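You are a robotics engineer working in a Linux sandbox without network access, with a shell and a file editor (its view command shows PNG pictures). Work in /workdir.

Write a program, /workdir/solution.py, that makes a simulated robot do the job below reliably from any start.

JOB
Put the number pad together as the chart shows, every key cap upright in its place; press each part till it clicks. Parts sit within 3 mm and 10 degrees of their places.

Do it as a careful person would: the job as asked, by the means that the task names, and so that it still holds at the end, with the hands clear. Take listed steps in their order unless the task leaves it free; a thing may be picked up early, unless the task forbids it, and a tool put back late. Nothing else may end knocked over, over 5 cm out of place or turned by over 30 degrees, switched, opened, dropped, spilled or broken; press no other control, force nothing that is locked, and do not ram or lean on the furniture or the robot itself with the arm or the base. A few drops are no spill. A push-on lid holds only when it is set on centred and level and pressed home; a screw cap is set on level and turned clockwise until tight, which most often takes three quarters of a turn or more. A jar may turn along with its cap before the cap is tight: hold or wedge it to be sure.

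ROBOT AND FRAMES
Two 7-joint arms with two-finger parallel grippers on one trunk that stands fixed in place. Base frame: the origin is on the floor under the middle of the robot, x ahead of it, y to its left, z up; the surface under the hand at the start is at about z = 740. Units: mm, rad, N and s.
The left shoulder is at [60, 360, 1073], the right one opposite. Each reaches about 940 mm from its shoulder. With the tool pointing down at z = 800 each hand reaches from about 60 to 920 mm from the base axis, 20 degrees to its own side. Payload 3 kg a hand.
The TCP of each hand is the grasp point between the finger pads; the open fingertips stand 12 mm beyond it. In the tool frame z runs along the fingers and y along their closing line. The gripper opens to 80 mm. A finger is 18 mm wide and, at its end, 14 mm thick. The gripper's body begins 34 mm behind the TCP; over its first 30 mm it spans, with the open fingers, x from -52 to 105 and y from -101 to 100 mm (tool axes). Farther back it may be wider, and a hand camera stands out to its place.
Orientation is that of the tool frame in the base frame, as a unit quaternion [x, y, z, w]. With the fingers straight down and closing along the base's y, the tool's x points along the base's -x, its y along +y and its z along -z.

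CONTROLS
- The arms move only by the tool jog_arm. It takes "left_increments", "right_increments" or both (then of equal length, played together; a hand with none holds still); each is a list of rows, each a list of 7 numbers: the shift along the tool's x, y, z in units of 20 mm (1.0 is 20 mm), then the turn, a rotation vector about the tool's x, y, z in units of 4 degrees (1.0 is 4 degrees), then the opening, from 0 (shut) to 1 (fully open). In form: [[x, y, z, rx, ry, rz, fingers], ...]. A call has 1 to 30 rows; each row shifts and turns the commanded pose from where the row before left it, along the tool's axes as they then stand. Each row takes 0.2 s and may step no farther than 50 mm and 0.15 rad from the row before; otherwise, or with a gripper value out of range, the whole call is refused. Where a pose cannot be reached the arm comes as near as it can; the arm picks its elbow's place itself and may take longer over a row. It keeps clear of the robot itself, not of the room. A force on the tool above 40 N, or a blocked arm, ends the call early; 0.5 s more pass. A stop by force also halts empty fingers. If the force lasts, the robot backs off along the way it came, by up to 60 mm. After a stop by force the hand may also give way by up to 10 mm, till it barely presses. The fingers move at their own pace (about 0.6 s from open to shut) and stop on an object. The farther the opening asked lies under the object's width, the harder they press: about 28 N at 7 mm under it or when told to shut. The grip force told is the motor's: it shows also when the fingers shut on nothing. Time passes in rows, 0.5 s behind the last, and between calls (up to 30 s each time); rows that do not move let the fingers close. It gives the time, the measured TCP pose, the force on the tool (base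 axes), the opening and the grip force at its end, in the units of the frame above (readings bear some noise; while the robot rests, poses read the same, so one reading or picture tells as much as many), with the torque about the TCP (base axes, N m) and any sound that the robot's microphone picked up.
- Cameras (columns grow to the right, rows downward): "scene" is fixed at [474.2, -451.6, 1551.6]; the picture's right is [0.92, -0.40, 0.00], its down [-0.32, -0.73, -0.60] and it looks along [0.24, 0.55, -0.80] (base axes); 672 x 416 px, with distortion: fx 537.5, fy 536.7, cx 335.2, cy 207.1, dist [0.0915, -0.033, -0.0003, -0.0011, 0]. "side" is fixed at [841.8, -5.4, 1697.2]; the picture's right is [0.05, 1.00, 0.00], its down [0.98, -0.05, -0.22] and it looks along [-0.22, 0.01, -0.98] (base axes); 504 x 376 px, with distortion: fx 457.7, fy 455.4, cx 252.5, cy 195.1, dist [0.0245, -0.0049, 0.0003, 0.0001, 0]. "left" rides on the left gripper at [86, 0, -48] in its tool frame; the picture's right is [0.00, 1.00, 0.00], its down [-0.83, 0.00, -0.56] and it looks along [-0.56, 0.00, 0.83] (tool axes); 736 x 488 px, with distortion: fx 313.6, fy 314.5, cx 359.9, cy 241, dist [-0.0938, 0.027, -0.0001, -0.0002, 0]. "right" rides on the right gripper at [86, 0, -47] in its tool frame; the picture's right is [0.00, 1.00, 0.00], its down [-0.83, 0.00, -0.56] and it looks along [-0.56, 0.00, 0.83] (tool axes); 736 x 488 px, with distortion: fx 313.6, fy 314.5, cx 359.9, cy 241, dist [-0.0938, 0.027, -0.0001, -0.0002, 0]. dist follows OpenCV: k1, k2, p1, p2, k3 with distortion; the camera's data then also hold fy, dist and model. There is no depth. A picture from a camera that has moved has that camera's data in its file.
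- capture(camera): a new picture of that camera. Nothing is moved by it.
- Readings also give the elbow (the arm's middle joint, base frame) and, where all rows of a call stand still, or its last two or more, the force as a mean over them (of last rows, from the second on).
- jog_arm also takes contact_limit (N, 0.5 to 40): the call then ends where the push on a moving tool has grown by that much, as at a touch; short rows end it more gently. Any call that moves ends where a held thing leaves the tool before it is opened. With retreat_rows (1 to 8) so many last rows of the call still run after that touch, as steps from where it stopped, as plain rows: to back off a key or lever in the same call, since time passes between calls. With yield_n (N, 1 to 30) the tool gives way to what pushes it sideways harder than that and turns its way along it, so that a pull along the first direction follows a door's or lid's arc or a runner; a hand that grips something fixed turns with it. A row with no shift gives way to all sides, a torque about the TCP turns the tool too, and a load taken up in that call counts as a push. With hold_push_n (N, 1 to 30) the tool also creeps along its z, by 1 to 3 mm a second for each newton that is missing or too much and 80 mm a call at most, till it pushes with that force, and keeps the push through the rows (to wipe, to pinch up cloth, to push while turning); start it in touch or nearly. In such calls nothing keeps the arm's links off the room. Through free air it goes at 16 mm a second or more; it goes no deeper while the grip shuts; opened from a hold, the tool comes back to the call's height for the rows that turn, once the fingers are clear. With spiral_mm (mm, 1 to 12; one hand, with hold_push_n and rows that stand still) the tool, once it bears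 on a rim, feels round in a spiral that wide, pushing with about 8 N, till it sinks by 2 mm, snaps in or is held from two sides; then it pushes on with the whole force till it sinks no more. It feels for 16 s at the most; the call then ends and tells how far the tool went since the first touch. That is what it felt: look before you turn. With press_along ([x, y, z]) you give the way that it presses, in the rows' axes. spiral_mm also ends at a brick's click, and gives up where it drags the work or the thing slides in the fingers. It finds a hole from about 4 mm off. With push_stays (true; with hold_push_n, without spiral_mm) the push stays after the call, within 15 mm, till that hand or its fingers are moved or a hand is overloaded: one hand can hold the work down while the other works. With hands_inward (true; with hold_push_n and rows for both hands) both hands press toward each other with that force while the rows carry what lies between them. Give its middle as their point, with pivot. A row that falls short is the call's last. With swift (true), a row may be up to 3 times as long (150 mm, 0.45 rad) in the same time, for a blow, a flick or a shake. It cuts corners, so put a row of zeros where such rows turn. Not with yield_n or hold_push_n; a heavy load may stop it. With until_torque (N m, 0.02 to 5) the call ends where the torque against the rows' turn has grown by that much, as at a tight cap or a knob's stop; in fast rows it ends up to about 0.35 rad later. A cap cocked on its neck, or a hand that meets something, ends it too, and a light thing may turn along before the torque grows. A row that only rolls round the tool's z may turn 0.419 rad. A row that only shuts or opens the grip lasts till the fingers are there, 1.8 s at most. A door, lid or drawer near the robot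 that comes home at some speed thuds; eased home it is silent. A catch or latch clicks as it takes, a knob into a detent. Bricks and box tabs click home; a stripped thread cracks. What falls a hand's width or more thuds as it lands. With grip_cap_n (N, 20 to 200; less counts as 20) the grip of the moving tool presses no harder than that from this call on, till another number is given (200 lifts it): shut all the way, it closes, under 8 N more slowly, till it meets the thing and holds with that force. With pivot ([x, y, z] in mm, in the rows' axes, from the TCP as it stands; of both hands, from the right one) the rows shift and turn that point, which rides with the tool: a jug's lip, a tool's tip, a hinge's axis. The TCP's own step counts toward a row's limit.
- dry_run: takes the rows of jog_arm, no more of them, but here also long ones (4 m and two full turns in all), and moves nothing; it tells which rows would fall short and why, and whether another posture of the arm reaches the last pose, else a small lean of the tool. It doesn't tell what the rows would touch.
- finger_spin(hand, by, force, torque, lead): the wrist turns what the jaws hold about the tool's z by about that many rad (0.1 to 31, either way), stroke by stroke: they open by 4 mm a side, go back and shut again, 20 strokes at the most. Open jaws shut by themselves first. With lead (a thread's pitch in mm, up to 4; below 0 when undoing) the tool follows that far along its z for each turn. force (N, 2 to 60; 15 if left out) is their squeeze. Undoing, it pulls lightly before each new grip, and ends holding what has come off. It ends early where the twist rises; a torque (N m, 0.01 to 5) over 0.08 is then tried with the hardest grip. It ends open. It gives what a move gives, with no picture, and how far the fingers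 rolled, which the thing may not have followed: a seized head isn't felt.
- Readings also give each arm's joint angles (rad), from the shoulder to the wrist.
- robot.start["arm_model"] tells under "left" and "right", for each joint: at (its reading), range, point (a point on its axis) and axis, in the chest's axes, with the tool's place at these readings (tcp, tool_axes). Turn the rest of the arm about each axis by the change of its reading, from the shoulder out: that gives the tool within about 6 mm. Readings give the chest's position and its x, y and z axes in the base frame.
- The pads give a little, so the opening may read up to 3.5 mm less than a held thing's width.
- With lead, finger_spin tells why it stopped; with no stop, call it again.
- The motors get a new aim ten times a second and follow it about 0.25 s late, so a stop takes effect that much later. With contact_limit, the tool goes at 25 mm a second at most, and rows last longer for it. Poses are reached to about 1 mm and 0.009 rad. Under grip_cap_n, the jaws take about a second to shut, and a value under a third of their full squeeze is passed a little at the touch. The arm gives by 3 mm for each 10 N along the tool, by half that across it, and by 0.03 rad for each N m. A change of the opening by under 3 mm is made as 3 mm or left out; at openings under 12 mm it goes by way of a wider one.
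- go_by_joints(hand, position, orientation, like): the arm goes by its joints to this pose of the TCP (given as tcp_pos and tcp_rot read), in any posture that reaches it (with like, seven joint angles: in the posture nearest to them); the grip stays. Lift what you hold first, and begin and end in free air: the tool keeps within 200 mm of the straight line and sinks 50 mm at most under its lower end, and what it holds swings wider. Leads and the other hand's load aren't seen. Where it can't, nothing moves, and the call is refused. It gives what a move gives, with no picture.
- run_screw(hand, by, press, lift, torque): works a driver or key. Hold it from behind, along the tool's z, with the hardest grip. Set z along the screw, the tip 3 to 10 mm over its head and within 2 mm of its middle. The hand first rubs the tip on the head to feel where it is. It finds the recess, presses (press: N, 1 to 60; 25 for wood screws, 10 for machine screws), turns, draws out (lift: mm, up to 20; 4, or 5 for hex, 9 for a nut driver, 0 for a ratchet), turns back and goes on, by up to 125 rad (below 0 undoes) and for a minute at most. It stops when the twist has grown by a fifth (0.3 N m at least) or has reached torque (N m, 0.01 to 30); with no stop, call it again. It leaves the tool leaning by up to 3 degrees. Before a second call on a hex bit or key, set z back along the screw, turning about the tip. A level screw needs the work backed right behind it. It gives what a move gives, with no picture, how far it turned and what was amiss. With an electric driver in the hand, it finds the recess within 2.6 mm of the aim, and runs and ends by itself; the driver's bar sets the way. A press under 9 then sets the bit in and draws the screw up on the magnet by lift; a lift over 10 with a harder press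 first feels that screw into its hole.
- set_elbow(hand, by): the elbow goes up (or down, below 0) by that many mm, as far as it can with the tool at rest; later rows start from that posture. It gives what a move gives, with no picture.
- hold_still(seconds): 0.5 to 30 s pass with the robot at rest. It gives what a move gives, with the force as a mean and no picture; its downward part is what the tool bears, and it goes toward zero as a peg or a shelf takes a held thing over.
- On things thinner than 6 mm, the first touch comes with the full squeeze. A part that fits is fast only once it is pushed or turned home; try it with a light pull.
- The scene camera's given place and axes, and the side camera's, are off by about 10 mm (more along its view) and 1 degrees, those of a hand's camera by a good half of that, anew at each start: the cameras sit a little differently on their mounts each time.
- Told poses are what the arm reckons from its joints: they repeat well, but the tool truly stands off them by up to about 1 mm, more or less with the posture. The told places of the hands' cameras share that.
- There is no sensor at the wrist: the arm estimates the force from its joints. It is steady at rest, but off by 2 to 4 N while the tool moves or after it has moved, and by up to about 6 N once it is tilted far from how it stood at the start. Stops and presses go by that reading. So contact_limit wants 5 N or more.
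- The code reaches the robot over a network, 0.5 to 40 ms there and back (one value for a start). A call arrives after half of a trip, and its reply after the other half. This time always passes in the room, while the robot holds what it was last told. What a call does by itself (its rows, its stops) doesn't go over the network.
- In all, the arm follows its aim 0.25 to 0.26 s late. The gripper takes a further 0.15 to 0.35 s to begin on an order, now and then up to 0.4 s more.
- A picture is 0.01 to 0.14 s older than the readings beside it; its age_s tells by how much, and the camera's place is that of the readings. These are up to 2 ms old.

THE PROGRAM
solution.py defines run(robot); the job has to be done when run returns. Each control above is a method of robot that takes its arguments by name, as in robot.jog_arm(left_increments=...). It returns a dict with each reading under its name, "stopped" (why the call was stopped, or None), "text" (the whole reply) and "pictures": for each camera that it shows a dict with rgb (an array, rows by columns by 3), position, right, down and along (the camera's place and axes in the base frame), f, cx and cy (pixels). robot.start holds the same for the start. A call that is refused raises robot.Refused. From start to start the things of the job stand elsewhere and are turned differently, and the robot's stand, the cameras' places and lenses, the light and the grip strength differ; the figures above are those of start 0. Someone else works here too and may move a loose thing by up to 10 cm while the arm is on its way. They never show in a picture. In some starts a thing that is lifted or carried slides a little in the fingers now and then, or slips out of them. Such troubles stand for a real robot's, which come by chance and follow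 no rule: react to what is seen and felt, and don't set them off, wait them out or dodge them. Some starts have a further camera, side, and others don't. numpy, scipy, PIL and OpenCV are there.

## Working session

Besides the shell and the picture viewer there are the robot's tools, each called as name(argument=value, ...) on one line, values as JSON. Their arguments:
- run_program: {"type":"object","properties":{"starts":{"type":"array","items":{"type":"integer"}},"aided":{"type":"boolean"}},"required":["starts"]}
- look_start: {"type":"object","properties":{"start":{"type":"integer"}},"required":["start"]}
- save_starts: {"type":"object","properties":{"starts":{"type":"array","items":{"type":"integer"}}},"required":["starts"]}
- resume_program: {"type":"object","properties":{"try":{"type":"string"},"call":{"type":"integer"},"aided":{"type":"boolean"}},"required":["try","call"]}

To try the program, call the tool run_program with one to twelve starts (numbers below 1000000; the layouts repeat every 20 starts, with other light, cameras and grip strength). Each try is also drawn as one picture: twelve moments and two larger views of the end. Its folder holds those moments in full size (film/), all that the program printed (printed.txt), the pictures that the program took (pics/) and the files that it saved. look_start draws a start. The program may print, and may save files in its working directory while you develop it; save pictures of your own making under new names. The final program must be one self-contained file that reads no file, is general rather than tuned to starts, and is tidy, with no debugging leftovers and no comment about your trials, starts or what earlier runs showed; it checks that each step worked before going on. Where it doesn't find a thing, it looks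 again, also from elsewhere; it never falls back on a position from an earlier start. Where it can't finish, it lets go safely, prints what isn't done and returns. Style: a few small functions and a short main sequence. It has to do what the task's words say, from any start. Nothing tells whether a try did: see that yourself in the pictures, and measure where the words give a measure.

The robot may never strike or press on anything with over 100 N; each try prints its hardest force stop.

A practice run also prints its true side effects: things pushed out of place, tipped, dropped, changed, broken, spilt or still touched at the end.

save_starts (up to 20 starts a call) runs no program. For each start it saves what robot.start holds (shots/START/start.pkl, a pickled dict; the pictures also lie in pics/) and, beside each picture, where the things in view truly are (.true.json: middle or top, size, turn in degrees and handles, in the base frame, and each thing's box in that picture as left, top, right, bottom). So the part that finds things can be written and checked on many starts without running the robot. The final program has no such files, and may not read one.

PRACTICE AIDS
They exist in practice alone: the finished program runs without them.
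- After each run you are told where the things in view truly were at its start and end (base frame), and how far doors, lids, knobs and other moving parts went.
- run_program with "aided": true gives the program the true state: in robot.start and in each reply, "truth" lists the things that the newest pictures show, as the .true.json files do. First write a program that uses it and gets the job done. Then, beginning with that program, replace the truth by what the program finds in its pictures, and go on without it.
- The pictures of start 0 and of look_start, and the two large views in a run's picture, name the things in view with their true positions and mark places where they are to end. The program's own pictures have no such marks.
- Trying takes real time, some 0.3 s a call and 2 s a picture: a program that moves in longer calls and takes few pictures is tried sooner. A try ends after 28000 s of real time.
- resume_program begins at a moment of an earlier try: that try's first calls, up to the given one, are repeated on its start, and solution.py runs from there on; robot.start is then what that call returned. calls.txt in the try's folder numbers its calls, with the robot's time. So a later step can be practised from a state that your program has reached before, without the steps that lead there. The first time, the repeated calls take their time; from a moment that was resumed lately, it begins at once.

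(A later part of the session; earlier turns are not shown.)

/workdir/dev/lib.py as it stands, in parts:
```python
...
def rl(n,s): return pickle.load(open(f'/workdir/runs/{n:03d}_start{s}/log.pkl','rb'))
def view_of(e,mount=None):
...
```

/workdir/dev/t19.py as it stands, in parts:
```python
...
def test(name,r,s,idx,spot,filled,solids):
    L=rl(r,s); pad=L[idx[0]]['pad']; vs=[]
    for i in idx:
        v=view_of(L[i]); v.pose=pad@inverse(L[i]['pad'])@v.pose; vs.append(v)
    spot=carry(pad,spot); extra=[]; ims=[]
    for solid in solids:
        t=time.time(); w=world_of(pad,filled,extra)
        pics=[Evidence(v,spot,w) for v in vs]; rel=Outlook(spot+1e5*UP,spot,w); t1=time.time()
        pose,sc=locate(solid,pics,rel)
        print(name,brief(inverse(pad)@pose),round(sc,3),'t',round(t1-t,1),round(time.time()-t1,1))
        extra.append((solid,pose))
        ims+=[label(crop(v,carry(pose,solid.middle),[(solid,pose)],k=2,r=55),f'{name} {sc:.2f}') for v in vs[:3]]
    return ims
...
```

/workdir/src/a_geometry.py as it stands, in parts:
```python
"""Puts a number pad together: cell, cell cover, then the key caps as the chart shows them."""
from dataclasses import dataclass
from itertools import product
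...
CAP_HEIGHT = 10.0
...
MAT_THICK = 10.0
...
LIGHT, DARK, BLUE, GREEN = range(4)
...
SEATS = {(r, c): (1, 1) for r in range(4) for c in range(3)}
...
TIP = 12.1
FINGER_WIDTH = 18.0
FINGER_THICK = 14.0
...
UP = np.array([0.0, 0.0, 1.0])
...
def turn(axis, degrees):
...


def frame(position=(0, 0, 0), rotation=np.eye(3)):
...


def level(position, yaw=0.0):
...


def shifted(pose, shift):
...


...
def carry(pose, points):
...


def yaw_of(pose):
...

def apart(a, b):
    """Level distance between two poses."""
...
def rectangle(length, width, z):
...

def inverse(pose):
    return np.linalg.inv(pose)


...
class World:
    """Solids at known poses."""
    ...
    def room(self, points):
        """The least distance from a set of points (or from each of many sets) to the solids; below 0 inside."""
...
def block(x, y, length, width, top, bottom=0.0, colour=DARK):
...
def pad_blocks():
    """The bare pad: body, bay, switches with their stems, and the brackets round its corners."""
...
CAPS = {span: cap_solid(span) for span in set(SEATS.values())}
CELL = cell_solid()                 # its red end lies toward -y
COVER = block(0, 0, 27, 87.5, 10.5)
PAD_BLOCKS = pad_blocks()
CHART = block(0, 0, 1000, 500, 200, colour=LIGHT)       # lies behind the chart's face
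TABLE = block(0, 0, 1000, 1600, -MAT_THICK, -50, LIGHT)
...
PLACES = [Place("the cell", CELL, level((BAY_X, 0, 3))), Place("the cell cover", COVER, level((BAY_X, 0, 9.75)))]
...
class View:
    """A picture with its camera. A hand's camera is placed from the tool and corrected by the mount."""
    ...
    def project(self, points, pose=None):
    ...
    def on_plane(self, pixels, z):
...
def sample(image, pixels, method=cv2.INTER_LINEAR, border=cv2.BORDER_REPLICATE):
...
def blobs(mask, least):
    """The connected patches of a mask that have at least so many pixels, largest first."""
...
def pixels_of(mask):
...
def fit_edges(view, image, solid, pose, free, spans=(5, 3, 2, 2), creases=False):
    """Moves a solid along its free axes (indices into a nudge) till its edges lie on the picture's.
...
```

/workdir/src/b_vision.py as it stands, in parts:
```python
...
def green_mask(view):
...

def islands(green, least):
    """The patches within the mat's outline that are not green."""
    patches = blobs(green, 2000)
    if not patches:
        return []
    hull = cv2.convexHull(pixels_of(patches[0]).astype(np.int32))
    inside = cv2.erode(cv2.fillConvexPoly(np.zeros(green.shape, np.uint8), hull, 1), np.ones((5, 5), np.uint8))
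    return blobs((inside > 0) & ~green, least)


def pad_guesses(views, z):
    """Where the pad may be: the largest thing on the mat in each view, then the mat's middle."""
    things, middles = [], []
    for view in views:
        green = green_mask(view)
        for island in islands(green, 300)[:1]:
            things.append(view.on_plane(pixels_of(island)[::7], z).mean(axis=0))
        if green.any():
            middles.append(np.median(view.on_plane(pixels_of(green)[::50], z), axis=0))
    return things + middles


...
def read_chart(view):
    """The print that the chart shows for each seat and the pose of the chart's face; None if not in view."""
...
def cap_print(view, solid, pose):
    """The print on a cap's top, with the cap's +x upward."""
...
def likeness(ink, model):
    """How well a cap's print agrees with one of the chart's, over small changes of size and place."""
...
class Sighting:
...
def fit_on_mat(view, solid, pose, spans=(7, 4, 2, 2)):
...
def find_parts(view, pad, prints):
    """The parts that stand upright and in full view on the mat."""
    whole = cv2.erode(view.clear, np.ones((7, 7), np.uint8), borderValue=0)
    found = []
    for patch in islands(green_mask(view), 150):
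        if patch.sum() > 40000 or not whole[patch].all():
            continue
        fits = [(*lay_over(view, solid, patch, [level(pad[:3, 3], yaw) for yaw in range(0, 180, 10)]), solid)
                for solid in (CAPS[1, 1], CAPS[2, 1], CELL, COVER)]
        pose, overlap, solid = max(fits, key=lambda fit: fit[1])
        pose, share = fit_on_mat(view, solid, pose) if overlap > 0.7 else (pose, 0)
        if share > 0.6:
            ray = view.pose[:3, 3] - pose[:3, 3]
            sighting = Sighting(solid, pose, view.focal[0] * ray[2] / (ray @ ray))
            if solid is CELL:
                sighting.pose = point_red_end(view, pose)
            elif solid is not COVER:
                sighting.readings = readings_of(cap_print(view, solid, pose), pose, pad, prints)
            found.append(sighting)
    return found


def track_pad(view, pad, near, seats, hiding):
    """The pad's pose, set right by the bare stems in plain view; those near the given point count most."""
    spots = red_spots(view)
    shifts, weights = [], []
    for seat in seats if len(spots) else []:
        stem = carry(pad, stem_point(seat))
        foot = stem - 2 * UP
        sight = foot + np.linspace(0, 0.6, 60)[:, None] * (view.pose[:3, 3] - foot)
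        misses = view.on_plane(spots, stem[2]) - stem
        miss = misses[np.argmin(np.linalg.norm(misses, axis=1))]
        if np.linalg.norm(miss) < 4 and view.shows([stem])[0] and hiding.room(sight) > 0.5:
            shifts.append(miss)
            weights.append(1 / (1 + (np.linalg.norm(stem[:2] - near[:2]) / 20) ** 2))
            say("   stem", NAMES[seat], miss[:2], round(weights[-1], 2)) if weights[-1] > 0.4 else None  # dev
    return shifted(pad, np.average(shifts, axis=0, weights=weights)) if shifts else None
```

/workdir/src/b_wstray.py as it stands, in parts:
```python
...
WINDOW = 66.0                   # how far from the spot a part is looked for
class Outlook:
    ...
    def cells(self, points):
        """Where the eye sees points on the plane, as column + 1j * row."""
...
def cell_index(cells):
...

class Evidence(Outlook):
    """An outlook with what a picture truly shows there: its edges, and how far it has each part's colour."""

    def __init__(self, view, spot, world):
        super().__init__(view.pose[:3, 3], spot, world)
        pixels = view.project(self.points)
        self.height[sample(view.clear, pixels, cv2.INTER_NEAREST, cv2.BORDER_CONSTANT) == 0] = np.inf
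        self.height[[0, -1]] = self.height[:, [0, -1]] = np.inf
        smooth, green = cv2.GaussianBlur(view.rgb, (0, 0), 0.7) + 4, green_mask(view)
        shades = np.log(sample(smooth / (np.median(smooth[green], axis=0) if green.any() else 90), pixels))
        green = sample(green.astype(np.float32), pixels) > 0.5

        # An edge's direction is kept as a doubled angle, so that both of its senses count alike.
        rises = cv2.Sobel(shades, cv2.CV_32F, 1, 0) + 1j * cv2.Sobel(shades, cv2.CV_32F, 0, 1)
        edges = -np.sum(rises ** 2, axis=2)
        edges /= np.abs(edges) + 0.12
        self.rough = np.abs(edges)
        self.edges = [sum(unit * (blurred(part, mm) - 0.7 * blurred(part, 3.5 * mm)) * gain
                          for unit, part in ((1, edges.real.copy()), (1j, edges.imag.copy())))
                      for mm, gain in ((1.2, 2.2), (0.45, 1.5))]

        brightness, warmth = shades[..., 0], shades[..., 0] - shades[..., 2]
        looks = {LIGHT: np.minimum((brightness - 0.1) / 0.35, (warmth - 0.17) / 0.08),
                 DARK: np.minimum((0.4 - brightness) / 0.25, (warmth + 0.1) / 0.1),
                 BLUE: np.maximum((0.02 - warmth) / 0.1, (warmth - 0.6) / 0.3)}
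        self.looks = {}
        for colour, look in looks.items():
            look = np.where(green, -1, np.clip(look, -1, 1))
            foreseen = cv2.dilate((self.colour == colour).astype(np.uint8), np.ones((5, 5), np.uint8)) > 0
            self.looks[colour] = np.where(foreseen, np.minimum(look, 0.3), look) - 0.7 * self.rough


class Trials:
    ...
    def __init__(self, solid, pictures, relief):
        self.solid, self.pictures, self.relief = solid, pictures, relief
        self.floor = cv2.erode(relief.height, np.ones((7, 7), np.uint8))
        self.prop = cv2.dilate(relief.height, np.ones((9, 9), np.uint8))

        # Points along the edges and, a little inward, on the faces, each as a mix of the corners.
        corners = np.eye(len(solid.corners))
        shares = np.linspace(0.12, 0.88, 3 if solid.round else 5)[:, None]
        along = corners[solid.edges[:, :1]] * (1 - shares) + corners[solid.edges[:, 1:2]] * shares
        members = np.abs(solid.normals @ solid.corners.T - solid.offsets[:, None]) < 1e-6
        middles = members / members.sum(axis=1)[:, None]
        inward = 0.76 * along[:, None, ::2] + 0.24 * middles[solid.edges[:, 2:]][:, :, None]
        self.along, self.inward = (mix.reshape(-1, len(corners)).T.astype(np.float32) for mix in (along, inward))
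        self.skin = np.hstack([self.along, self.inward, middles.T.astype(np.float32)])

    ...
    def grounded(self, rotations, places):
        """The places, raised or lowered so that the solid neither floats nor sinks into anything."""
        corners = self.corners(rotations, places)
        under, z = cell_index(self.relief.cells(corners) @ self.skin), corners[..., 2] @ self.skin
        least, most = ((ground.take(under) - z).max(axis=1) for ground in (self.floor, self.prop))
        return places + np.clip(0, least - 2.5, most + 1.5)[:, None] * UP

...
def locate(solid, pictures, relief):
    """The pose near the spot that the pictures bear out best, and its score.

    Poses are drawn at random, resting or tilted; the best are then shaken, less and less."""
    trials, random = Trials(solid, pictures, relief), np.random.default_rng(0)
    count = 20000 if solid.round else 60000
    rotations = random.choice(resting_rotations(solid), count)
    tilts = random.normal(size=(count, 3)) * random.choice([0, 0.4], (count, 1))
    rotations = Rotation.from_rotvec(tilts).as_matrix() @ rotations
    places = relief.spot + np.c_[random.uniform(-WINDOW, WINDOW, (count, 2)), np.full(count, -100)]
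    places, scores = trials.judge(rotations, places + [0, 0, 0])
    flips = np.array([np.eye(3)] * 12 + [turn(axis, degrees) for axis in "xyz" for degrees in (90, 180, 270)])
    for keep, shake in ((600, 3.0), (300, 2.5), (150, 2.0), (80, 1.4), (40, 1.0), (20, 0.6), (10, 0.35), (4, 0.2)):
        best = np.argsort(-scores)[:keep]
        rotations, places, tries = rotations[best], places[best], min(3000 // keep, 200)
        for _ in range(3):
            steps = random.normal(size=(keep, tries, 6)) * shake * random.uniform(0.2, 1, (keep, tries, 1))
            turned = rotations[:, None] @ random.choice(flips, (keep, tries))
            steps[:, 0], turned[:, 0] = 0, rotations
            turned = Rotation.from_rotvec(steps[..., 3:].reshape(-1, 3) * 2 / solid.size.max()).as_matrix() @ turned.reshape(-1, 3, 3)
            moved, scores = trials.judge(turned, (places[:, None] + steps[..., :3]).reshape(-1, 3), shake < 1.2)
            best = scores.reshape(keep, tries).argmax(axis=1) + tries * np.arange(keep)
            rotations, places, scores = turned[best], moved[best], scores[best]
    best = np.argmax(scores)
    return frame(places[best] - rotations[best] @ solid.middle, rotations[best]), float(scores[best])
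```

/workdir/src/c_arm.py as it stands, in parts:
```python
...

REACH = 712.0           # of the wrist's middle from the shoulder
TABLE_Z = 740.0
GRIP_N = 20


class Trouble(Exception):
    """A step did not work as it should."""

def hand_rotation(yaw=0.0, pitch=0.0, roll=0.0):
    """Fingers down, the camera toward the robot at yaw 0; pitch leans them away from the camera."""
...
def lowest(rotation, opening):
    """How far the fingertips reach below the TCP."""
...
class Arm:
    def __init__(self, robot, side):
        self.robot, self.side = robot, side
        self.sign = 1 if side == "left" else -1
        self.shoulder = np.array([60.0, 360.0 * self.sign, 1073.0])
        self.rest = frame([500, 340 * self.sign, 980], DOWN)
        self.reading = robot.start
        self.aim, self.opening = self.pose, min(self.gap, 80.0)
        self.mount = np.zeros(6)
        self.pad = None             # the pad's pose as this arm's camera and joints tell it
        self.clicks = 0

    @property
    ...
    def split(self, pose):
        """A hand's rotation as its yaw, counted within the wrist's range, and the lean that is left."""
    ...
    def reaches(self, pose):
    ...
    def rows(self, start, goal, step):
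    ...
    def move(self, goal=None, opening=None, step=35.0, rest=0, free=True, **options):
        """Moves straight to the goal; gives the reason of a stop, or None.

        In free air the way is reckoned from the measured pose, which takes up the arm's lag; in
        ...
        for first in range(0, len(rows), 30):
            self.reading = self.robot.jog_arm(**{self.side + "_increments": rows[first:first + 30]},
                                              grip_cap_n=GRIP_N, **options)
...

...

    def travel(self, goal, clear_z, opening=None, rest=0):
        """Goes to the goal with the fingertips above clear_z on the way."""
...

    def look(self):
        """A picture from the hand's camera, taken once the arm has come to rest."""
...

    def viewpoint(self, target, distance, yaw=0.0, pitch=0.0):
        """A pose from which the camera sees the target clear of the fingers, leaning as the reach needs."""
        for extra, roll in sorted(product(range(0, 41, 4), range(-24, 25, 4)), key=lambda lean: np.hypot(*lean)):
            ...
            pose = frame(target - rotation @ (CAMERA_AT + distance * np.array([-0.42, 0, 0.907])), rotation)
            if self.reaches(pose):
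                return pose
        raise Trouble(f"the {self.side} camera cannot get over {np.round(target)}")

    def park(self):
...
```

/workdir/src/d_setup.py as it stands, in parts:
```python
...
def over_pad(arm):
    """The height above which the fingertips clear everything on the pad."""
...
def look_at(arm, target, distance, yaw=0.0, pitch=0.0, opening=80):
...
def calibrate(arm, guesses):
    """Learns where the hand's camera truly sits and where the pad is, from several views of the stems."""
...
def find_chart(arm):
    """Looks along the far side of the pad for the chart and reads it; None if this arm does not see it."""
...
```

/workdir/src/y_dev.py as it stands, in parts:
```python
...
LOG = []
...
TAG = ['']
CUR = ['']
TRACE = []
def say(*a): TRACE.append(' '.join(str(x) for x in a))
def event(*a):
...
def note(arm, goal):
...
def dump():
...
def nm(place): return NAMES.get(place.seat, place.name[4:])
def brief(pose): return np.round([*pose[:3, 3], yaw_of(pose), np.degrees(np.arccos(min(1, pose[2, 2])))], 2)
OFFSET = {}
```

```bash
cd /workdir; python - <<'E'
p='src/c_arm.py'; s=open(p).read()
s=s.replace("REACH = 712.0 ","REACH = 709.0 ")
s=s.replace('''GRIP_N = 20
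''','''GRIP_N = 20
BODY = np.array([*product((-38, 0, 38), np.linspace(-101, 101, 9), [-34]),
                 *product((-52, 60, 82, 105), (-28, 0, 28), [-34])])
SWEEP = np.array([turn("z", degrees) @ [110, 0, -34] for degrees in range(0, 360, 15)])     # of the body as it turns
''')
s=s.replace("        self.clicks = 0\n","        self.clicked = False\n")
a=s.index("            self.reading = self.robot.jog_arm("); b=s.index("    def travel(self")
s=s[:a]+'''            self.take_in(self.robot.jog_arm(**{self.side + "_increments": rows[first:first + 30]},
                                            grip_cap_n=GRIP_N, **options))
            note(self, goal)  # dev
            if self.reading["stopped"]:
                self.aim = self.pose
                if "left the tool" in self.reading["stopped"]:
                    raise Trouble("it slipped out of the fingers")
                return self.reading["stopped"]
        return None

    def take_in(self, reading):
        self.reading = reading
        self.clicked |= any("snap" in line or "click" in line
                            for line in reading["text"].splitlines() if line.startswith("heard"))

    def go(self, goal, opening=None, step=35.0, rest=0):
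        """Moves through free air and checks the arrival."""
        for _ in range(2):
            if self.move(goal, opening, step, rest):
                raise Trouble(f"the {self.side} hand was stopped on its way")
            if np.linalg.norm(self.pose[:3, 3] - goal[:3, 3]) < 4:
                return
            self.bend_elbow()
        raise Trouble(f"the {self.side} hand did not get to {np.round(goal[:3, 3])}")

    def bend_elbow(self):
        """Brings the arm back if it is at full stretch, where it no longer follows rows."""
        joints = list(self.reading[self.side + "_joint angles"])
        if joints[3] < 0.55:
            joints[1], joints[3] = joints[1] - 0.4, 0.9
            event("elbow")  # dev
            self.take_in(self.robot.go_by_joints(
                hand=self.side, position=(self.pose[:3, 3] + [-12, 6 * self.sign, 15]).tolist(),
                orientation=list(self.reading[self.side + "_tcp_rot"]), like=joints))
            self.aim = self.pose

'''+s[b:]
s=s.replace('''    def viewpoint(self, target, distance, yaw=0.0, pitch=0.0):
        """A pose from which the camera sees the target clear of the fingers, leaning as the reach needs."""''','''    def viewpoint(self, target, distance, yaw, pitch):
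        """A pose from which the camera sees the target clear of the fingers, leaning as reach and chart need."""''')
s=s.replace("            if self.reaches(pose):\n                return pose","            if self.reaches(pose) and (self.chart is None or self.chart.room(carry(pose, SWEEP)) > 8):\n                return pose")
s=s.replace("joints tell it\n","joints tell it\n        self.chart = None           # the chart as a thing to keep clear of\n")
s=s.replace("np.linalg.inv(","inverse(")
open(p,'w').write(s)

p='src/b_vision.py'; s=open(p).read()
s=s.replace('''def islands(green, least):''','''def shades_of(view, green):
    """The logarithm of each pixel's colour over the mat's, which takes out the light's strength and cast."""
    smooth = cv2.GaussianBlur(view.rgb, (0, 0), 0.7) + 4
    return np.log(smooth / (np.median(smooth[green], axis=0) if green.any() else 90))


def islands(green, least):''')
s=s.replace('''        if share > 0.6:
            ray =''','''        if share > 0.6 and not (solid.colour == LIGHT and share < fit_on_mat(view, solid, pose @ OVERTURNED)[1]):
            ray =''')
s+='''

def lies_in_place(view, place, home, prints):
    """Whether the picture shows the place's own part there, the right way round."""
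    if place.solid is CELL:
        shades = sample(shades_of(view, green_mask(view)),
                        view.project(carry(home, [[0, y, 11] for y in (-20, -15, -4, 4, 12, 20)])))
        warmth = shades[:, 0] - shades[:, 2]
        say("warmth", warmth)  # dev
        return warmth[:2].min() > 0.5 and np.median(warmth[2:]) < 0
    if place.solid is COVER:
        seen, share = fit_edges(view, view.rgb, COVER, home, (0, 1, 5), (5, 3, 2), creases=True)
        say("cover", brief(inverse(home) @ seen), share)  # dev
        return share > 0.55 and apart(seen, home) < 2.5
    say("print", max((round(likeness(cap_print(view, place.solid, shifted(home, (dx, dy, 0))), prints[place.seat]), 2), dx, dy) for dx, dy in product((0, -1.3, 1.3), repeat=2)))  # dev
    return any(likeness(cap_print(view, place.solid, shifted(home, (dx, dy, 0))), prints[place.seat]) > 0.8
               for dx, dy in product((0, -1.3, 1.3), repeat=2))
'''
open(p,'w').write(s)

p='src/a_geometry.py'; s=open(p).read()
s=s.replace("PAD_BLOCKS = pad_blocks()\n","OVERTURNED = frame(CAP_HEIGHT * UP, turn(\"x\", 180))\nPAD_BLOCKS = pad_blocks()\n")
open(p,'w').write(s)

p='src/b_wstray.py'; s=open(p).read()
s=s.replace('''        smooth, green = cv2.GaussianBlur(view.rgb, (0, 0), 0.7) + 4, green_mask(view)
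        shades = np.log(sample(smooth / (np.median(smooth[green], axis=0) if green.any() else 90), pixels))
        green = sample(green.astype(np.float32), pixels) > 0.5
''','''        green = green_mask(view)
        shades, green = sample(shades_of(view, green), pixels), sample(green.astype(np.float32), pixels) > 0.5
''')
s=s.replace('''class Evidence(Outlook):''','''class Relief(Outlook):
    """The heights of the world round a spot: as they are, with each body a little thinner, and a little thicker."""

    def __init__(self, spot, world):
        super().__init__(spot + 1e5 * UP, spot, world)
        self.thin = cv2.erode(self.height, np.ones((7, 7), np.uint8))
        self.thick = cv2.dilate(self.height, np.ones((5, 5), np.uint8))

    def rise(self, points):
        """How far the points have to be raised to be clear of everything."""
        return float((self.thick.take(cell_index(self.cells(points))) - points[:, 2]).max())


class Evidence(Outlook):''')
s=s.replace('''        self.floor = cv2.erode(relief.height, np.ones((7, 7), np.uint8))
        self.prop = cv2.dilate(relief.height, np.ones((9, 9), np.uint8))
''','')
s=s.replace("(self.floor, self.prop))","(self.relief.thin, self.relief.thick))").replace("most + 1.5)","most + 2.5)")
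s=s.replace("count = 20000 if solid.round else 60000","count = 20000 if solid.round else 150000").replace("places + [0, 0, 0])","places)")
s=s.replace("((600, 3.0), (300, 2.5), (150, 2.0), (80, 1.4), (40, 1.0), (20, 0.6), (10, 0.35), (4, 0.2))","((1000, 3.0), (500, 2.5), (250, 2.0), (120, 1.4), (60, 1.0), (30, 0.6), (10, 0.35), (4, 0.2))").replace("min(3000 // keep, 200)","min(count // 15 // keep + 2, 200)")
open(p,'w').write(s)
E
cat > src/e_bench.py <<'E'


class Bench:
    """What is known of the work: the chart, the mat, the loose parts and the places that are filled."""

    def __init__(self, robot):
        self.arms = Arm(robot, "right"), Arm(robot, "left")
        self.busy = self.arms[0]
        self.prints = self.chart = None
        self.outline = np.zeros((1, 2), np.float32)     # of the mat, in the pad's frame
        self.loose, self.strays, self.filled = [], [], []
        self.last_at = None         # where a part was last seen or held

    def make_way_for(self, arm):
        self.busy = arm
        for other in self.arms:
            if other is not arm:
                other.park()

    def arm_near(self, point):
        return self.arms[int(point[1] > self.arms[0].pad[1, 3])]

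    def update(self, arm, view):
        """Takes in the parts that a view shows, and forgets those in whose place it shows bare mat."""
        green = green_mask(view).astype(np.uint8)
        self.loose = [part for part in self.loose if not sample(
            green, view.project([carry(part.pose, part.solid.middle)]), cv2.INTER_NEAREST, cv2.BORDER_CONSTANT)[0]]
        for seen in find_parts(view, arm.pad, self.prints):
            known = [part for part in self.loose if apart(part.pose, seen.pose) < 12]
            if not any(part.solid is seen.solid and part.sharpness > 1.3 * seen.sharpness
                       and apart(part.pose, seen.pose) < 4 for part in known):
                self.loose = [part for part in self.loose if part not in known] + [seen]

    def extend_mat(self, arm, view):
        for patch in blobs(green_mask(view), 20000)[:1]:
            points = view.on_plane(pixels_of(patch)[::11], arm.pad[2, 3])
            points = carry(inverse(arm.pad), points[np.linalg.norm(points - view.pose[:3, 3], axis=1) < 240])
            self.outline = cv2.convexHull(np.vstack([self.outline, points[:, :2]]).astype(np.float32))[:, 0]

    def survey(self, arm, yaw=0.0):
        """Looks over the arm's half of the mat."""
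        self.make_way_for(arm)
        TAG[0] = "survey"  # dev
        for x in (-55, 0, 60, 120):
            view = look_at(arm, carry(arm.pad, [x, 165 * arm.sign, 5]), 140, arm.sign * yaw)
            self.extend_mat(arm, view)
            self.update(arm, view)

    def assignment(self):
        """For each open place whose part is known: that part, and its pose turned the way it belongs."""
        places = [place for place in PLACES if place not in self.filled]
        misfits, poses = np.ones((len(places), len(self.loose))), {}
        for (i, place), (j, part) in product(enumerate(places), enumerate(self.loose)):
            if place.seat in (part.readings or ()):
                misfits[i, j], poses[i, j] = part.readings[place.seat]
            elif place.solid is part.solid and not place.seat:
                turned = part.solid is COVER and part.pose[0, 0] < 0
                misfits[i, j], poses[i, j] = 0, part.pose @ level((0, 0, 0), 180 * turned)
        return {places[i]: (self.loose[j], poses[i, j])
                for i, j in zip(*linear_sum_assignment(np.minimum(misfits, 0.25))) if misfits[i, j] < 0.25}

    def missing(self):
        """The open places whose part is not known to stand on the mat."""
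        known = self.assignment()
        return [place for place in PLACES if place not in self.filled and place not in known]

    def mat(self, pad):
        middle, (length, width), yaw = cv2.minAreaRect(self.outline)
        return block(0, 0, length, width, 0, -MAT_THICK, GREEN), pad @ level((*middle, 0), yaw)

    def on_mat(self, pad, point, margin):
        solid, pose = self.mat(pad)
        return np.all(np.abs(carry(inverse(pose), point)[:2]) < solid.size[:2] / 2 - margin)

    def seated(self, pad):
        return [(place.solid, pad @ place.pose) for place in self.filled]

    def obstacles(self, pad, but=None):
        """All that stands on the mat and the table."""
        return World([(CHART, self.chart), *((solid, pad) for solid in PAD_BLOCKS), *self.seated(pad),
                      *((part.solid, part.pose) for part in self.loose + self.strays if part is not but)])

    def world(self, pad, but=None):
        return World([(TABLE, pad), self.mat(pad), *self.obstacles(pad, but).things])
E
cat > src/f_handling.py <<'E'


# ---------------------------------------------------------------- holding a part

TIP_LIFT = 0.9          # of the fingertips over what lies under them when they take a part


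@dataclass
class Grip:
    arm: Arm
    hand: np.ndarray    # the hand's pose in the part's frame
    width: float
    opening: float

    def holds(self):
        return -3.5 < self.arm.gap - self.width < 1


def finger_points(width, opening, heights=(0, 6)):
    """Points of the space that the fingers take as they shut, at such heights over their tips."""
    points = np.array([(x, y, TIP - height) for height in heights for x in np.linspace(-9, 9, 5) for y in np.linspace(
        width / 2 + 1.5, opening / 2 + FINGER_THICK + 0.45 * max(height - 10, 0), 5)])
    return np.vstack([points, points * [1, -1, 1]])


def awkward(arm, hand, easiest=-45):
    """A price on a hand's yaw."""
    return abs(arm.sign * arm.split(hand)[0] - easiest) / 30


def shut_on(arm, goal):
    """Lowers the open fingers to the goal and shuts them."""
    arm.go(shifted(goal, 17 * UP), rest=1)
    if not arm.move(shifted(goal, 4 * UP), step=4, contact_limit=10):
        arm.move(goal, step=2, contact_limit=10)
    if arm.pose[2, 3] > goal[2, 3] + 1.5:
        raise Trouble("the fingers met something on the way down")
    arm.move(opening=0, rest=5)


def let_go(arm):
    """Opens the fingers a little and lifts them clear."""
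    arm.move(opening=min(arm.gap + 5.5, 80), rest=4)
    arm.move(shifted(arm.aim, max(over_pad(arm) + TIP - arm.aim[2, 3], 0) * UP), step=12, free=False)


def set_down(arm, goal, clear_z):
    """Carries what the hand holds over the goal, lowers it till it touches and lets it go."""
    arm.travel(shifted(goal, 17 * UP), clear_z)
    arm.move(shifted(goal, -6 * UP), step=2, contact_limit=6)
    let_go(arm)


@contextmanager
def taking(bench, arm, goal):
    """If taking a part at the goal or carrying it goes wrong, it is set back there and the hand is freed."""
    bench.last_at = goal[:3, 3]
    try:
        yield
    except Trouble:
        if arm.opening == 0 and arm.gap > 7 and arm.pose[2, 3] > goal[2, 3] + 3:
            event("put back")  # dev
            with suppress(Trouble):
                set_down(arm, goal, over_pad(arm))
        bench.last_at = arm.pose[:3, 3]
        let_go(arm)
        raise
    bench.last_at = arm.pose[:3, 3]
E
cat > src/g_rescue.py <<'E'


# ---------------------------------------------------------------- fetching back parts that have gone astray

LEANS = range(-45, 26, 5)       # pitches that the gripper's body allows close to the mat
FOUND = 0.55                    # the least score of a part that is truly there


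def look_round(bench, spot):
    """Pictures of a spot from all sides that the nearer arm can get to."""
    arm, views = bench.arm_near(spot), []
    bench.make_way_for(arm)
    TAG[0] = "hunt"  # dev
    for yaw, pitch in ((45, 12), (0, 0), (-45, 18), (-90, 0), (-135, 12), (-175, 5)):
        with suppress(Trouble):
            views.append(look_at(arm, spot, 150, arm.sign * yaw, pitch))
    return views


def strays_near(bench, spot):
    """Notes those of the missing parts that lie near the spot, the plainest first."""
    views, wanted = look_round(bench, spot), [place.solid for place in bench.missing()]
    LOG[-1].update(spot=spot, count=len(views), filled=[nm(p) for p in bench.filled], outline=bench.outline, chart=bench.chart, found=[], loose=[(SOLIDS.index(p.solid), p.pose) for p in bench.loose])  # dev
    while wanted and len(views) > 2:
        world = bench.world(bench.busy.pad)
        pictures, relief = [Evidence(view, spot, world) for view in views], Relief(spot, world)
        pose, score, solid = max(((*locate(solid, pictures, relief), solid) for solid in dict.fromkeys(wanted)),
                                 key=lambda found: found[1])
        event("locate at", np.round(spot[:2]), SOLIDS.index(solid), brief(pose), round(score, 2))  # dev
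        LOG[-1]["found"].append((SOLIDS.index(solid), pose, score))  # dev
        if score < FOUND:
            break
        bench.strays.append(Sighting(solid, pose, score))
        wanted.remove(solid)


def hunt(bench):
    """Looks for the missing parts in any pose, farther and farther from where one was last."""
    pad = bench.busy.pad
    bench.loose = [part for part, _ in bench.assignment().values()]
    start = np.append((pad[:3, 3] if bench.last_at is None else bench.last_at)[:2], pad[2, 3] + 12)
    for steps in sorted(product(range(-6, 7), repeat=2), key=lambda steps: np.hypot(*steps)):
        spot = start + np.append(steps, 0) * 1.6 * WINDOW
        if bench.on_mat(pad, spot, -100) and bench.busy.chart.room([spot]) > -20:
            strays_near(bench, spot)
            if bench.strays:
                return
    raise Trouble("a part was not found")


def unrest(solid, rotation):
    """A price on letting a part go turned like this, by the face that it then falls on and its tilt."""
    down = -rotation[2]
    if solid is CELL:
        return 60 * abs(down[1])
    if solid is COVER:
        return 60 * (1 - abs(down[2]))
    ways = (solid.offsets - solid.normals @ solid.middle) / np.maximum(solid.normals @ down, 1e-6)
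    return [60, 60, 60, 60, 0, 120][np.argmin(ways)] + 0.25 * np.degrees(np.arccos(np.clip(-down[2], -1, 1)))


def lean_price(pitch):
    return 0.1 * abs(pitch) + 0.3 * max(0, pitch - 15, -35 - pitch)


def righting(solid, held):
    """The pitches for setting down a part that is turned like this in the hand, cheapest first, with their prices."""
    prices = {pitch: unrest(solid, hand_rotation(0, pitch) @ held) for pitch in range(-55, 36, 5)}
    return sorted((np.mean([prices[pitch + off] for off in (-10, 0, 10)]) + lean_price(pitch), pitch) for pitch in LEANS)


def filling(solid):
    """Points 1.5 mm apart all through a solid."""
    points = np.array(list(product(*(middle + np.arange(-30, 31) * 1.5 for middle in solid.middle))))
    return points[(points @ solid.normals.T < solid.offsets).all(axis=1)]


def closing_yaws(part):
    """The yaws at which the fingers close along one of the part's axes, or nearly, with a price on the angle."""
    axes = [part.pose[:3, 1], np.cross(part.pose[:3, 1], UP)] if part.solid.round else part.pose[:3, :3].T
    for axis, skew in product(axes, (0, -15, 15, 180, 165, 195)):
        yaw = np.degrees(np.arctan2(-axis[0], axis[1])) + skew
        angle = np.degrees(np.arccos(min(1, abs(turn("z", yaw)[:, 1] @ axis) / np.linalg.norm(axis))))
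        if angle < 42:
            yield yaw, 0.4 * angle + 0.03 * angle ** 2


def rescue_grips(bench, part):
    """All grips on a part as it lies, priced by how well they hold it and how far they let it be righted."""
    middle, inside = carry(part.pose, part.solid.middle), carry(part.pose, filling(part.solid))
    world = bench.world(bench.busy.pad, part)
    relief = Relief(middle, world)
    for (yaw, skew_price), pitch in product(closing_yaws(part), LEANS):
        rotation = hand_rotation(yaw, pitch)
        turn_price = righting(part.solid, rotation.T @ part.pose[:3, :3])[0][0]
        for slide in (slide for slide in (0, 3, -3, 6, -6, 10, -10, 15, -15, 28, -28) if abs(slide) < 0.45 * part.solid.size.max()):
            hand = frame(middle + turn("z", yaw)[:, 0] * slide - 3 * UP - (TIP - 5) * rotation[:, 2], rotation)
            local = carry(inverse(hand), inside)
            across = local[np.abs(local[:, 0]) < 14, 1]
            if len(across) < 20 or np.ptp(across) > 55:
                continue
            width = np.ptp(across) + 1
            hand = shifted(hand, rotation[:, 1] * (across.max() + across.min()) / 2)
            fingers = finger_points(width, width + 6, (0, 4, 8, 13, 19, 26, 35, 46))
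            hand = shifted(hand, max(0.0, relief.rise(carry(hand, fingers)) + TIP_LIFT) * UP)
            local = carry(inverse(hand), inside)
            bite = np.sum((np.abs(local[:, 0]) < 9) & (np.abs(local[:, 2] - TIP + 9) < 9)) * 1.5 ** 3 / width
            above = world.room(carry(hand, BODY))
            price = skew_price + turn_price + lean_price(pitch) + 0.4 * abs(slide) + 2 * max(0, 6 - above)
            price += 0.005 * max(0, 140 - bite) ** 2 + 0.2 * width
            for arm in bench.arms:
                if bite > 25 and above > 0 and arm.reaches(hand) and arm.reaches(shifted(hand, 60 * UP)):
                    yield (price + 5 * (arm is not bench.arm_near(middle)) + awkward(arm, hand),
                           Grip(arm, inverse(part.pose) @ hand, width, width + 6))


def free_spot(bench, grip, part):
    """The hand's pose for setting a held part down with room all round it, as nearly upright as can be."""
    arm, held, solid = grip.arm, inverse(grip.hand), part.solid
    others, world = bench.obstacles(arm.pad, part), bench.world(arm.pad, part)
    spots = [carry(arm.pad, [x, y * arm.sign, 0]) for x, y in product(range(-95, 100, 12), range(90, 260, 12))]
    spots = sorted((spot for spot in spots if bench.on_mat(arm.pad, spot, 20)), key=lambda spot: -others.room([spot + UP]))
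    fingers = finger_points(grip.width, grip.opening, (0, 8, 19, 35))
    options = []
    for (price, pitch), yaw in product(righting(solid, held[:3, :3])[:4], range(-165, 61, 15)):
        hand = frame(rotation=hand_rotation(arm.sign * yaw, pitch))
        corners = carry(hand @ held, solid.corners)
        sunk = min(corners[:, 2].min(), -lowest(hand[:3, :3], grip.width))
        hand = shifted(hand, -np.append(corners[:, :2].mean(axis=0), sunk))
        shape = np.vstack([carry(hand @ held, solid.corners), carry(hand @ held, [solid.middle])])
        for spot in spots[:60:2]:
            goal = shifted(hand, spot)
            spare, above = others.room(shape + spot), world.room(carry(goal, BODY))
            if spare > 4 and above > 0 and others.room(carry(goal, fingers)) > 2 and arm.reaches(shifted(goal, -6 * UP)):
                options.append((price + max(0, 28 - spare) + 2 * max(0, 8 - above) + 0.1 * bench.on_mat(arm.pad, spot, 30) * -30
                                + awkward(arm, goal, -45 + 1.6 * min(pitch, 0)), goal))
    if not options:
        raise Trouble("there is no free spot on the mat")
    return min(options, key=lambda option: option[0])[1]


def rescue(bench, parts):
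    """Takes the part that is easiest to get at and sets it down on a free spot of the mat."""
    options = [(price, grip, part) for part in parts for price, grip in rescue_grips(bench, part)]
    if not options:
        return False
    price, grip, part = min(options, key=lambda option: option[0])
    arm, start, goal = grip.arm, part.pose @ grip.hand, free_spot(bench, grip, part)
    event("rescue", arm.side, "price", round(price), "w", round(grip.width), "from", np.round(start[:3, 3]), np.round(arm.split(start)[:3]), "to", np.round(goal[:3, 3]), np.round(arm.split(goal)[:3]), "tilt", brief(goal @ inverse(grip.hand))[4])  # dev
    bench.make_way_for(arm)
    bench.loose, bench.strays = [], []
    high = over_pad(arm) + 20
    arm.travel(shifted(start, 30 * UP), high, grip.opening)
    with taking(bench, arm, start):
        shut_on(arm, start)
        TAG[0] = "rescue grip"; arm.look()  # dev
        if not grip.width - 9 < arm.gap < grip.width + 3:
            raise Trouble("the fingers did not close on it")
        set_down(arm, goal, high)
    return True


def gather(bench):
    """Sees to it that every part that is still needed stands upright on the mat, apart from the others."""
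    for yaw in (0, 0, 0, -40, 30, 0, -40, 30):
        for arm in sorted(bench.arms, key=lambda arm: arm is not bench.busy):
            if bench.missing():
                bench.survey(arm, yaw)
        if not bench.missing():
            return
        say("missing", [nm(p) for p in bench.missing()])  # dev
        hunt(bench)
        neighbours = [part for part in bench.loose if any(apart(part.pose, stray.pose) < 55 for stray in bench.strays)]
        if not (rescue(bench, bench.strays) or rescue(bench, neighbours)):
            raise Trouble("a part lies where the fingers cannot get at it")
    raise Trouble("a part could not be set upright")
E
cat > src/h_fitting.py <<'E'


# ---------------------------------------------------------------- fitting a part

HOVER_Z = 66.0          # of a held part over the mat when the hand looks at its place
TRIES = 8


def grips_for(arm, solid):
    """All ways to hold an upright part as deep as the mat allows, with a price on lean and on holding it off centre."""
    for yaw, pitch, roll in product((0, 90, 180, 270), range(0, 17, 2), range(-10, 11)):
        length, width = solid.size[:2] if yaw % 180 == 0 else solid.size[1::-1]
        endwise = width > 40
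        if endwise and (solid is not CELL or roll):
            continue
        width += 1.7 * endwise
        rotation = hand_rotation(yaw, pitch, roll)
        opening = width + (6 if solid.colour == LIGHT else 8)
        height = TIP_LIFT + lowest(rotation, opening)
        slides = [slide for slide in (0, 1.5, -1.5, 9.5, -9.5, 18, -18) if abs(slide) < 0.3 * length]
        for slide in slides + [46, -46] * (solid is COVER):
            middle = turn("z", yaw) @ [slide, 0, solid.middle[2]]
            position = middle + rotation[:, 2] * (height - middle[2]) / rotation[2, 2]
            price = pitch + 0.4 * abs(slide) + 15 * endwise
            price += 0.5 * abs(roll) if solid is CELL else 2 * abs(roll) + 0.5 * roll ** 2
            yield price, Grip(arm, frame(position, rotation), width, opening)


def plan_grip(bench, place, part, pose):
    """The best grip that suits both the spot where the part lies and its place on the pad; None if there is none."""
    best, lowest_price = None, np.inf
    for arm in bench.arms:
        home = arm.pad @ place.pose
        around, seated = bench.obstacles(arm.pad, part), World([(TABLE, arm.pad), *bench.seated(arm.pad)])
        relief = Relief(home[:3, 3], bench.world(arm.pad, part))
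        for price, grip in grips_for(arm, place.solid):
            start, end = pose @ grip.hand, home @ grip.hand
            price += 20 * (arm is not bench.arm_near(pose[:3, 3])) + awkward(arm, start) + awkward(arm, end)
            if price > lowest_price or not (arm.reaches(start) and arm.reaches(end)):
                continue
            fingers = finger_points(grip.width, grip.opening)
            beside, above = around.room(carry(start, fingers)), around.room(carry(start, BODY))
            if beside < 0.5 or above < -3:
                continue
            price += 3 * max(0, 4 - beside) + 4 * max(0, 7 - above)
            if place.seat:
                spare = seated.room(carry(shifted(end, 2 * UP), fingers))
                price += 100 if spare < 1.2 else 2 * max(0, 3.7 - spare)
            elif place.solid is COVER:
                price += 12 * relief.rise(carry(end, fingers))
            if price < lowest_price:
                best, lowest_price = grip, price
    say("plan", nm(place), best.arm.side, "price", round(lowest_price, 1), "hand", best.hand[:3, 3], best.arm.split(pose @ best.hand), best.arm.split(place.pose @ best.hand), "body", round(bench.obstacles(best.arm.pad, part).room(carry(pose @ best.hand, BODY)), 1)) if best else None  # dev
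    return best


def approach(bench, place):
    """Brings a hand over the place's part and looks at it closely: the grip, the part and its pose."""
    for _ in range(5):
        gather(bench)
        part, pose = bench.assignment()[place]
        bench.last_at = pose[:3, 3]
        grip = plan_grip(bench, place, part, pose)
        if grip is None:
            rescue(bench, [part]) or rescue(bench, [other for other in bench.loose if apart(other.pose, pose) < 55])
            continue
        arm = grip.arm
        bench.make_way_for(arm)
        arm.travel(shifted(pose @ grip.hand, (over_pad(arm) - arm.pad[2, 3]) * UP), over_pad(arm), grip.opening, 1)
        TAG[0] = "over " + nm(place)  # dev
        view = arm.look()
        bench.update(arm, view)
        part, seen = bench.assignment().get(place, (None, None))
        if part and apart(seen, pose) < 5 and seen[:3, 0] @ pose[:3, 0] > 0.99:
            seen, share = fit_on_mat(view, place.solid, level((*seen[:2, 3], arm.pad[2, 3]), yaw_of(seen)), (4, 2, 2))
            say("seen", brief(seen), round(share, 2), part.readings[place.seat][0] if place.seat else "")  # dev
            if share > 0.6:
                return grip, part, seen
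            event("poor close look", round(share, 2))  # dev
            rescue(bench, [part])
    raise Trouble("no grip suits it")


def fit_held(view, solid, pose):
    """The pose of a part between the fingers, which hold it level and nearly square."""
    return fit_edges(view, view.rgb, solid, pose, (0, 1, 5) if solid is COVER else (0, 1), (4, 2, 2))


def grasp(grip, solid, pose):
    """Takes the part; gives its pose in the hand."""
    arm = grip.arm
    shut_on(arm, pose @ grip.hand)
    TAG[0] = "grip"  # dev
    view = arm.look()
    if not grip.holds():
        raise Trouble("the fingers did not close on it")
    centred = inverse(arm.pose) @ pose
    centred[1, 3] = inverse(grip.hand)[1, 3]
    expected = level((*(arm.pose @ centred)[:2, 3], pose[2, 3]), yaw_of(arm.pose @ inverse(grip.hand)))
    seen, share = fit_held(view, solid, expected)
    say("grip", brief(inverse(expected) @ seen), round(share, 2), "gap", arm.gap)  # dev
    LOG[-1].update(expected=expected, seen=seen, place=CUR[0])  # dev
    if share < 0.25 or apart(seen, expected) > 2.5:
        raise Trouble("it does not stand square in the fingers")
    return inverse(arm.pose) @ seen


def check_hold(grip, solid, in_hand):
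    """Makes sure that the part still sits in the fingers as it was taken; gives the picture."""
    arm = grip.arm
    view = arm.look()
    seen, share = fit_held(view, solid, arm.pose @ in_hand)
    say(TAG[0], brief(inverse(arm.pose @ in_hand) @ seen), round(share, 2), "gap", arm.gap)  # dev
    LOG[-1].update(expected=arm.pose @ in_hand, seen=seen, place=CUR[0])  # dev
    if not grip.holds():
        raise Trouble("it slipped out of the fingers")
    if apart(seen, arm.pose @ in_hand) > 0.9 or share < 0.25:
        raise Trouble("it slid in the fingers")
    return view


def set_in(bench, grip, place, in_hand):
    """Carries the held part over its place and lets it go there, as low as the fingers can get."""
    arm, hand = grip.arm, inverse(in_hand)
    home = arm.pad @ place.pose
    dev_drop(bench, arm, place, home, hand)  # dev
    arm.travel(shifted(home, (HOVER_Z - place.pose[2, 3]) * UP) @ hand, over_pad(arm), rest=1)
    TAG[0] = "hover"  # dev
    view = check_hold(grip, place.solid, in_hand)
    bare = [seat for seat in SEATS if seat not in [done.seat for done in bench.filled]]
    pad = track_pad(view, arm.pad, home[:3, 3], bare, World([*bench.seated(arm.pad), (place.solid, arm.pose @ in_hand)]))
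    say("pad shift", (pad - arm.pad)[:2, 3])  # dev
    home = pad @ place.pose
    fingers = carry(home @ hand, finger_points(grip.width, grip.width))
    touch = max(2.0, Relief(home[:3, 3], bench.world(pad)).rise(fingers), 9 * (place.solid is CELL))
    arm.go(shifted(home, (touch + 12) * UP) @ hand, step=10, rest=1)
    for height in np.linspace(touch + 4, touch + 1.5, 4):
        miss = (arm.pose @ in_hand - home)[:3, 3] * [1, 1, 0]
        if height < touch + 4 and np.linalg.norm(miss) < 0.4:
            break
        arm.move(shifted(home, height * UP + 0.4 * miss) @ hand, step=3, rest=3)
    arm.move(shifted(arm.aim, (home[2, 3] - 4 - (arm.aim @ in_hand)[2, 3]) * UP), step=1, free=False, contact_limit=5)
    say("down", brief(inverse(home) @ arm.pose @ in_hand), "touch", round(touch, 1))  # dev
    let_go(arm)


def bring(bench, place):
    """Fetches the place's part and lays it in its place."""
    grip, part, pose = approach(bench, place)
    grip.arm.clicked = False
    with taking(bench, grip.arm, pose @ grip.hand):
        in_hand = grasp(grip, place.solid, pose)
        bench.loose.remove(part)
        set_in(bench, grip, place, in_hand)


def has_landed(bench, place):
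    """Looks whether the part lies in its place, if need be from a second side."""
    arm = bench.busy
    home, yaw = arm.pad @ place.pose, np.clip(arm.sign * arm.split(arm.pose)[0], -135, 45)
    TAG[0] = "landed"  # dev
    return any(lies_in_place(look_at(arm, carry(home, place.solid.size * UP), 120, arm.sign * side, opening=0),
                             place, home, bench.prints) for side in (yaw, yaw - 60 if yaw > -45 else yaw + 60))


def press(arm, place):
    """Presses on the part with a corner of the shut fingertips, harder and harder till it clicks."""
    point = carry(arm.pad @ place.pose, place.solid.size * UP - [2.5 * (place.solid is CELL), 0, 0])
    yaw = arm.split(arm.pose)[0]
    for lean in (8, 11, 14, 17):
        rotation = max((hand_rotation(yaw, pitch, roll) for pitch, roll in product((lean, -lean), repeat=2)),
                       key=lambda rotation: rotation[:2, 2] @ (point - arm.shoulder)[:2])
        corners = rectangle(FINGER_WIDTH, 2 * FINGER_THICK, TIP) @ rotation.T
        goal = frame(point - corners[np.argmin(corners[:, 2])], rotation)
        if arm.reaches(shifted(goal, -15 * UP)):
            break
    arm.travel(shifted(goal, 18 * UP), point[2] + 16, opening=0, rest=1)
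    arm.go(shifted(goal, 9 * UP), step=6, rest=2)
    for force in (9, 18, 30):
        if not arm.clicked:
            arm.move(shifted(goal, -22 * UP), step=1.5, contact_limit=force)
            say("press", force, arm.pose[:3, 3] - goal[:3, 3], arm.clicked, "lean", lean)  # dev
    arm.move(shifted(arm.aim, (over_pad(arm) + TIP + 4 - arm.aim[2, 3]) * UP), step=15, free=False)


def fit(bench, place):
    """Brings a part home and makes sure of it; after each mishap it takes stock anew."""
    for arm in bench.arms:
        arm.clicked = False
    for _ in range(TRIES):
        reason = "it did not land in its place"
        try:
            bring(bench, place)
        except Trouble as trouble:
            reason = str(trouble)
            event("TROUBLE", trouble)  # dev
        if has_landed(bench, place):
            if not bench.busy.clicked:
                press(bench.busy, place)
            if bench.busy.clicked:
                bench.filled.append(place)
                return
            reason = "it did not click"
        event("again:", reason) if reason.startswith("it did not") else None  # dev
        bench.loose, bench.strays = [], []
    raise Trouble(reason)
E
python - <<'E'
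p='/workdir/src/b_vision.py'; s=open(p).read()
s=s.replace("    return shifted(pad, np.average(shifts, axis=0, weights=weights)) if shifts else None","    return shifted(pad, np.average(shifts, axis=0, weights=weights)) if shifts else pad")
s=s.replace("hiding.room(sight) > 0.5","hiding.room(sight) > 1")
open(p,'w').write(s)
p='/workdir/src/a_geometry.py'; s=open(p).read()
s=s.replace("from dataclasses import dataclass","from contextlib import contextmanager, suppress\nfrom dataclasses import dataclass")
open(p,'w').write(s)
p='/workdir/src/y_dev.py'; s=open(p).read()
s=s.replace("OFFSET = {}\n",'''SOLIDS = [CAPS[1, 1], CAPS[2, 1], CAPS[1, 2], CELL, COVER]
DROPS = {}
def dev_drop(bench, arm, place, home, hand):
    """Practice only: lets the part fall at a given spot, to try the recovery."""
    where = DROPS.pop(nm(place), None)
    if where is not None:
        goal = shifted(home, (HOVER_Z - place.pose[2, 3]) * UP + np.append(where[:2], 0)) @ hand
        goal = frame(goal[:3, 3], goal[:3, :3] @ turn("y", where[2]) @ turn("x", where[3]))
        arm.travel(goal, over_pad(arm))
        arm.move(opening=min(80, arm.gap + 12), rest=4)
        raise Trouble("dropped on purpose")
''')
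open(p,'w').write(s)
E
cat > src/z_run.py <<'E'


# ---------------------------------------------------------------- the job

def get_ready(bench, robot):
    """Sets up both cameras, reads the chart and finds the parts."""
    guesses = pad_guesses([View(picture) for picture in robot.start["pictures"].values()], TABLE_Z + 20)
    for arm in bench.arms:
        bench.make_way_for(arm)
        TAG[0] = "cal"  # dev
        calibrate(arm, guesses)
        guesses = [arm.pad[:3, 3], *guesses]
        if bench.prints is None:
            TAG[0] = "chart"  # dev
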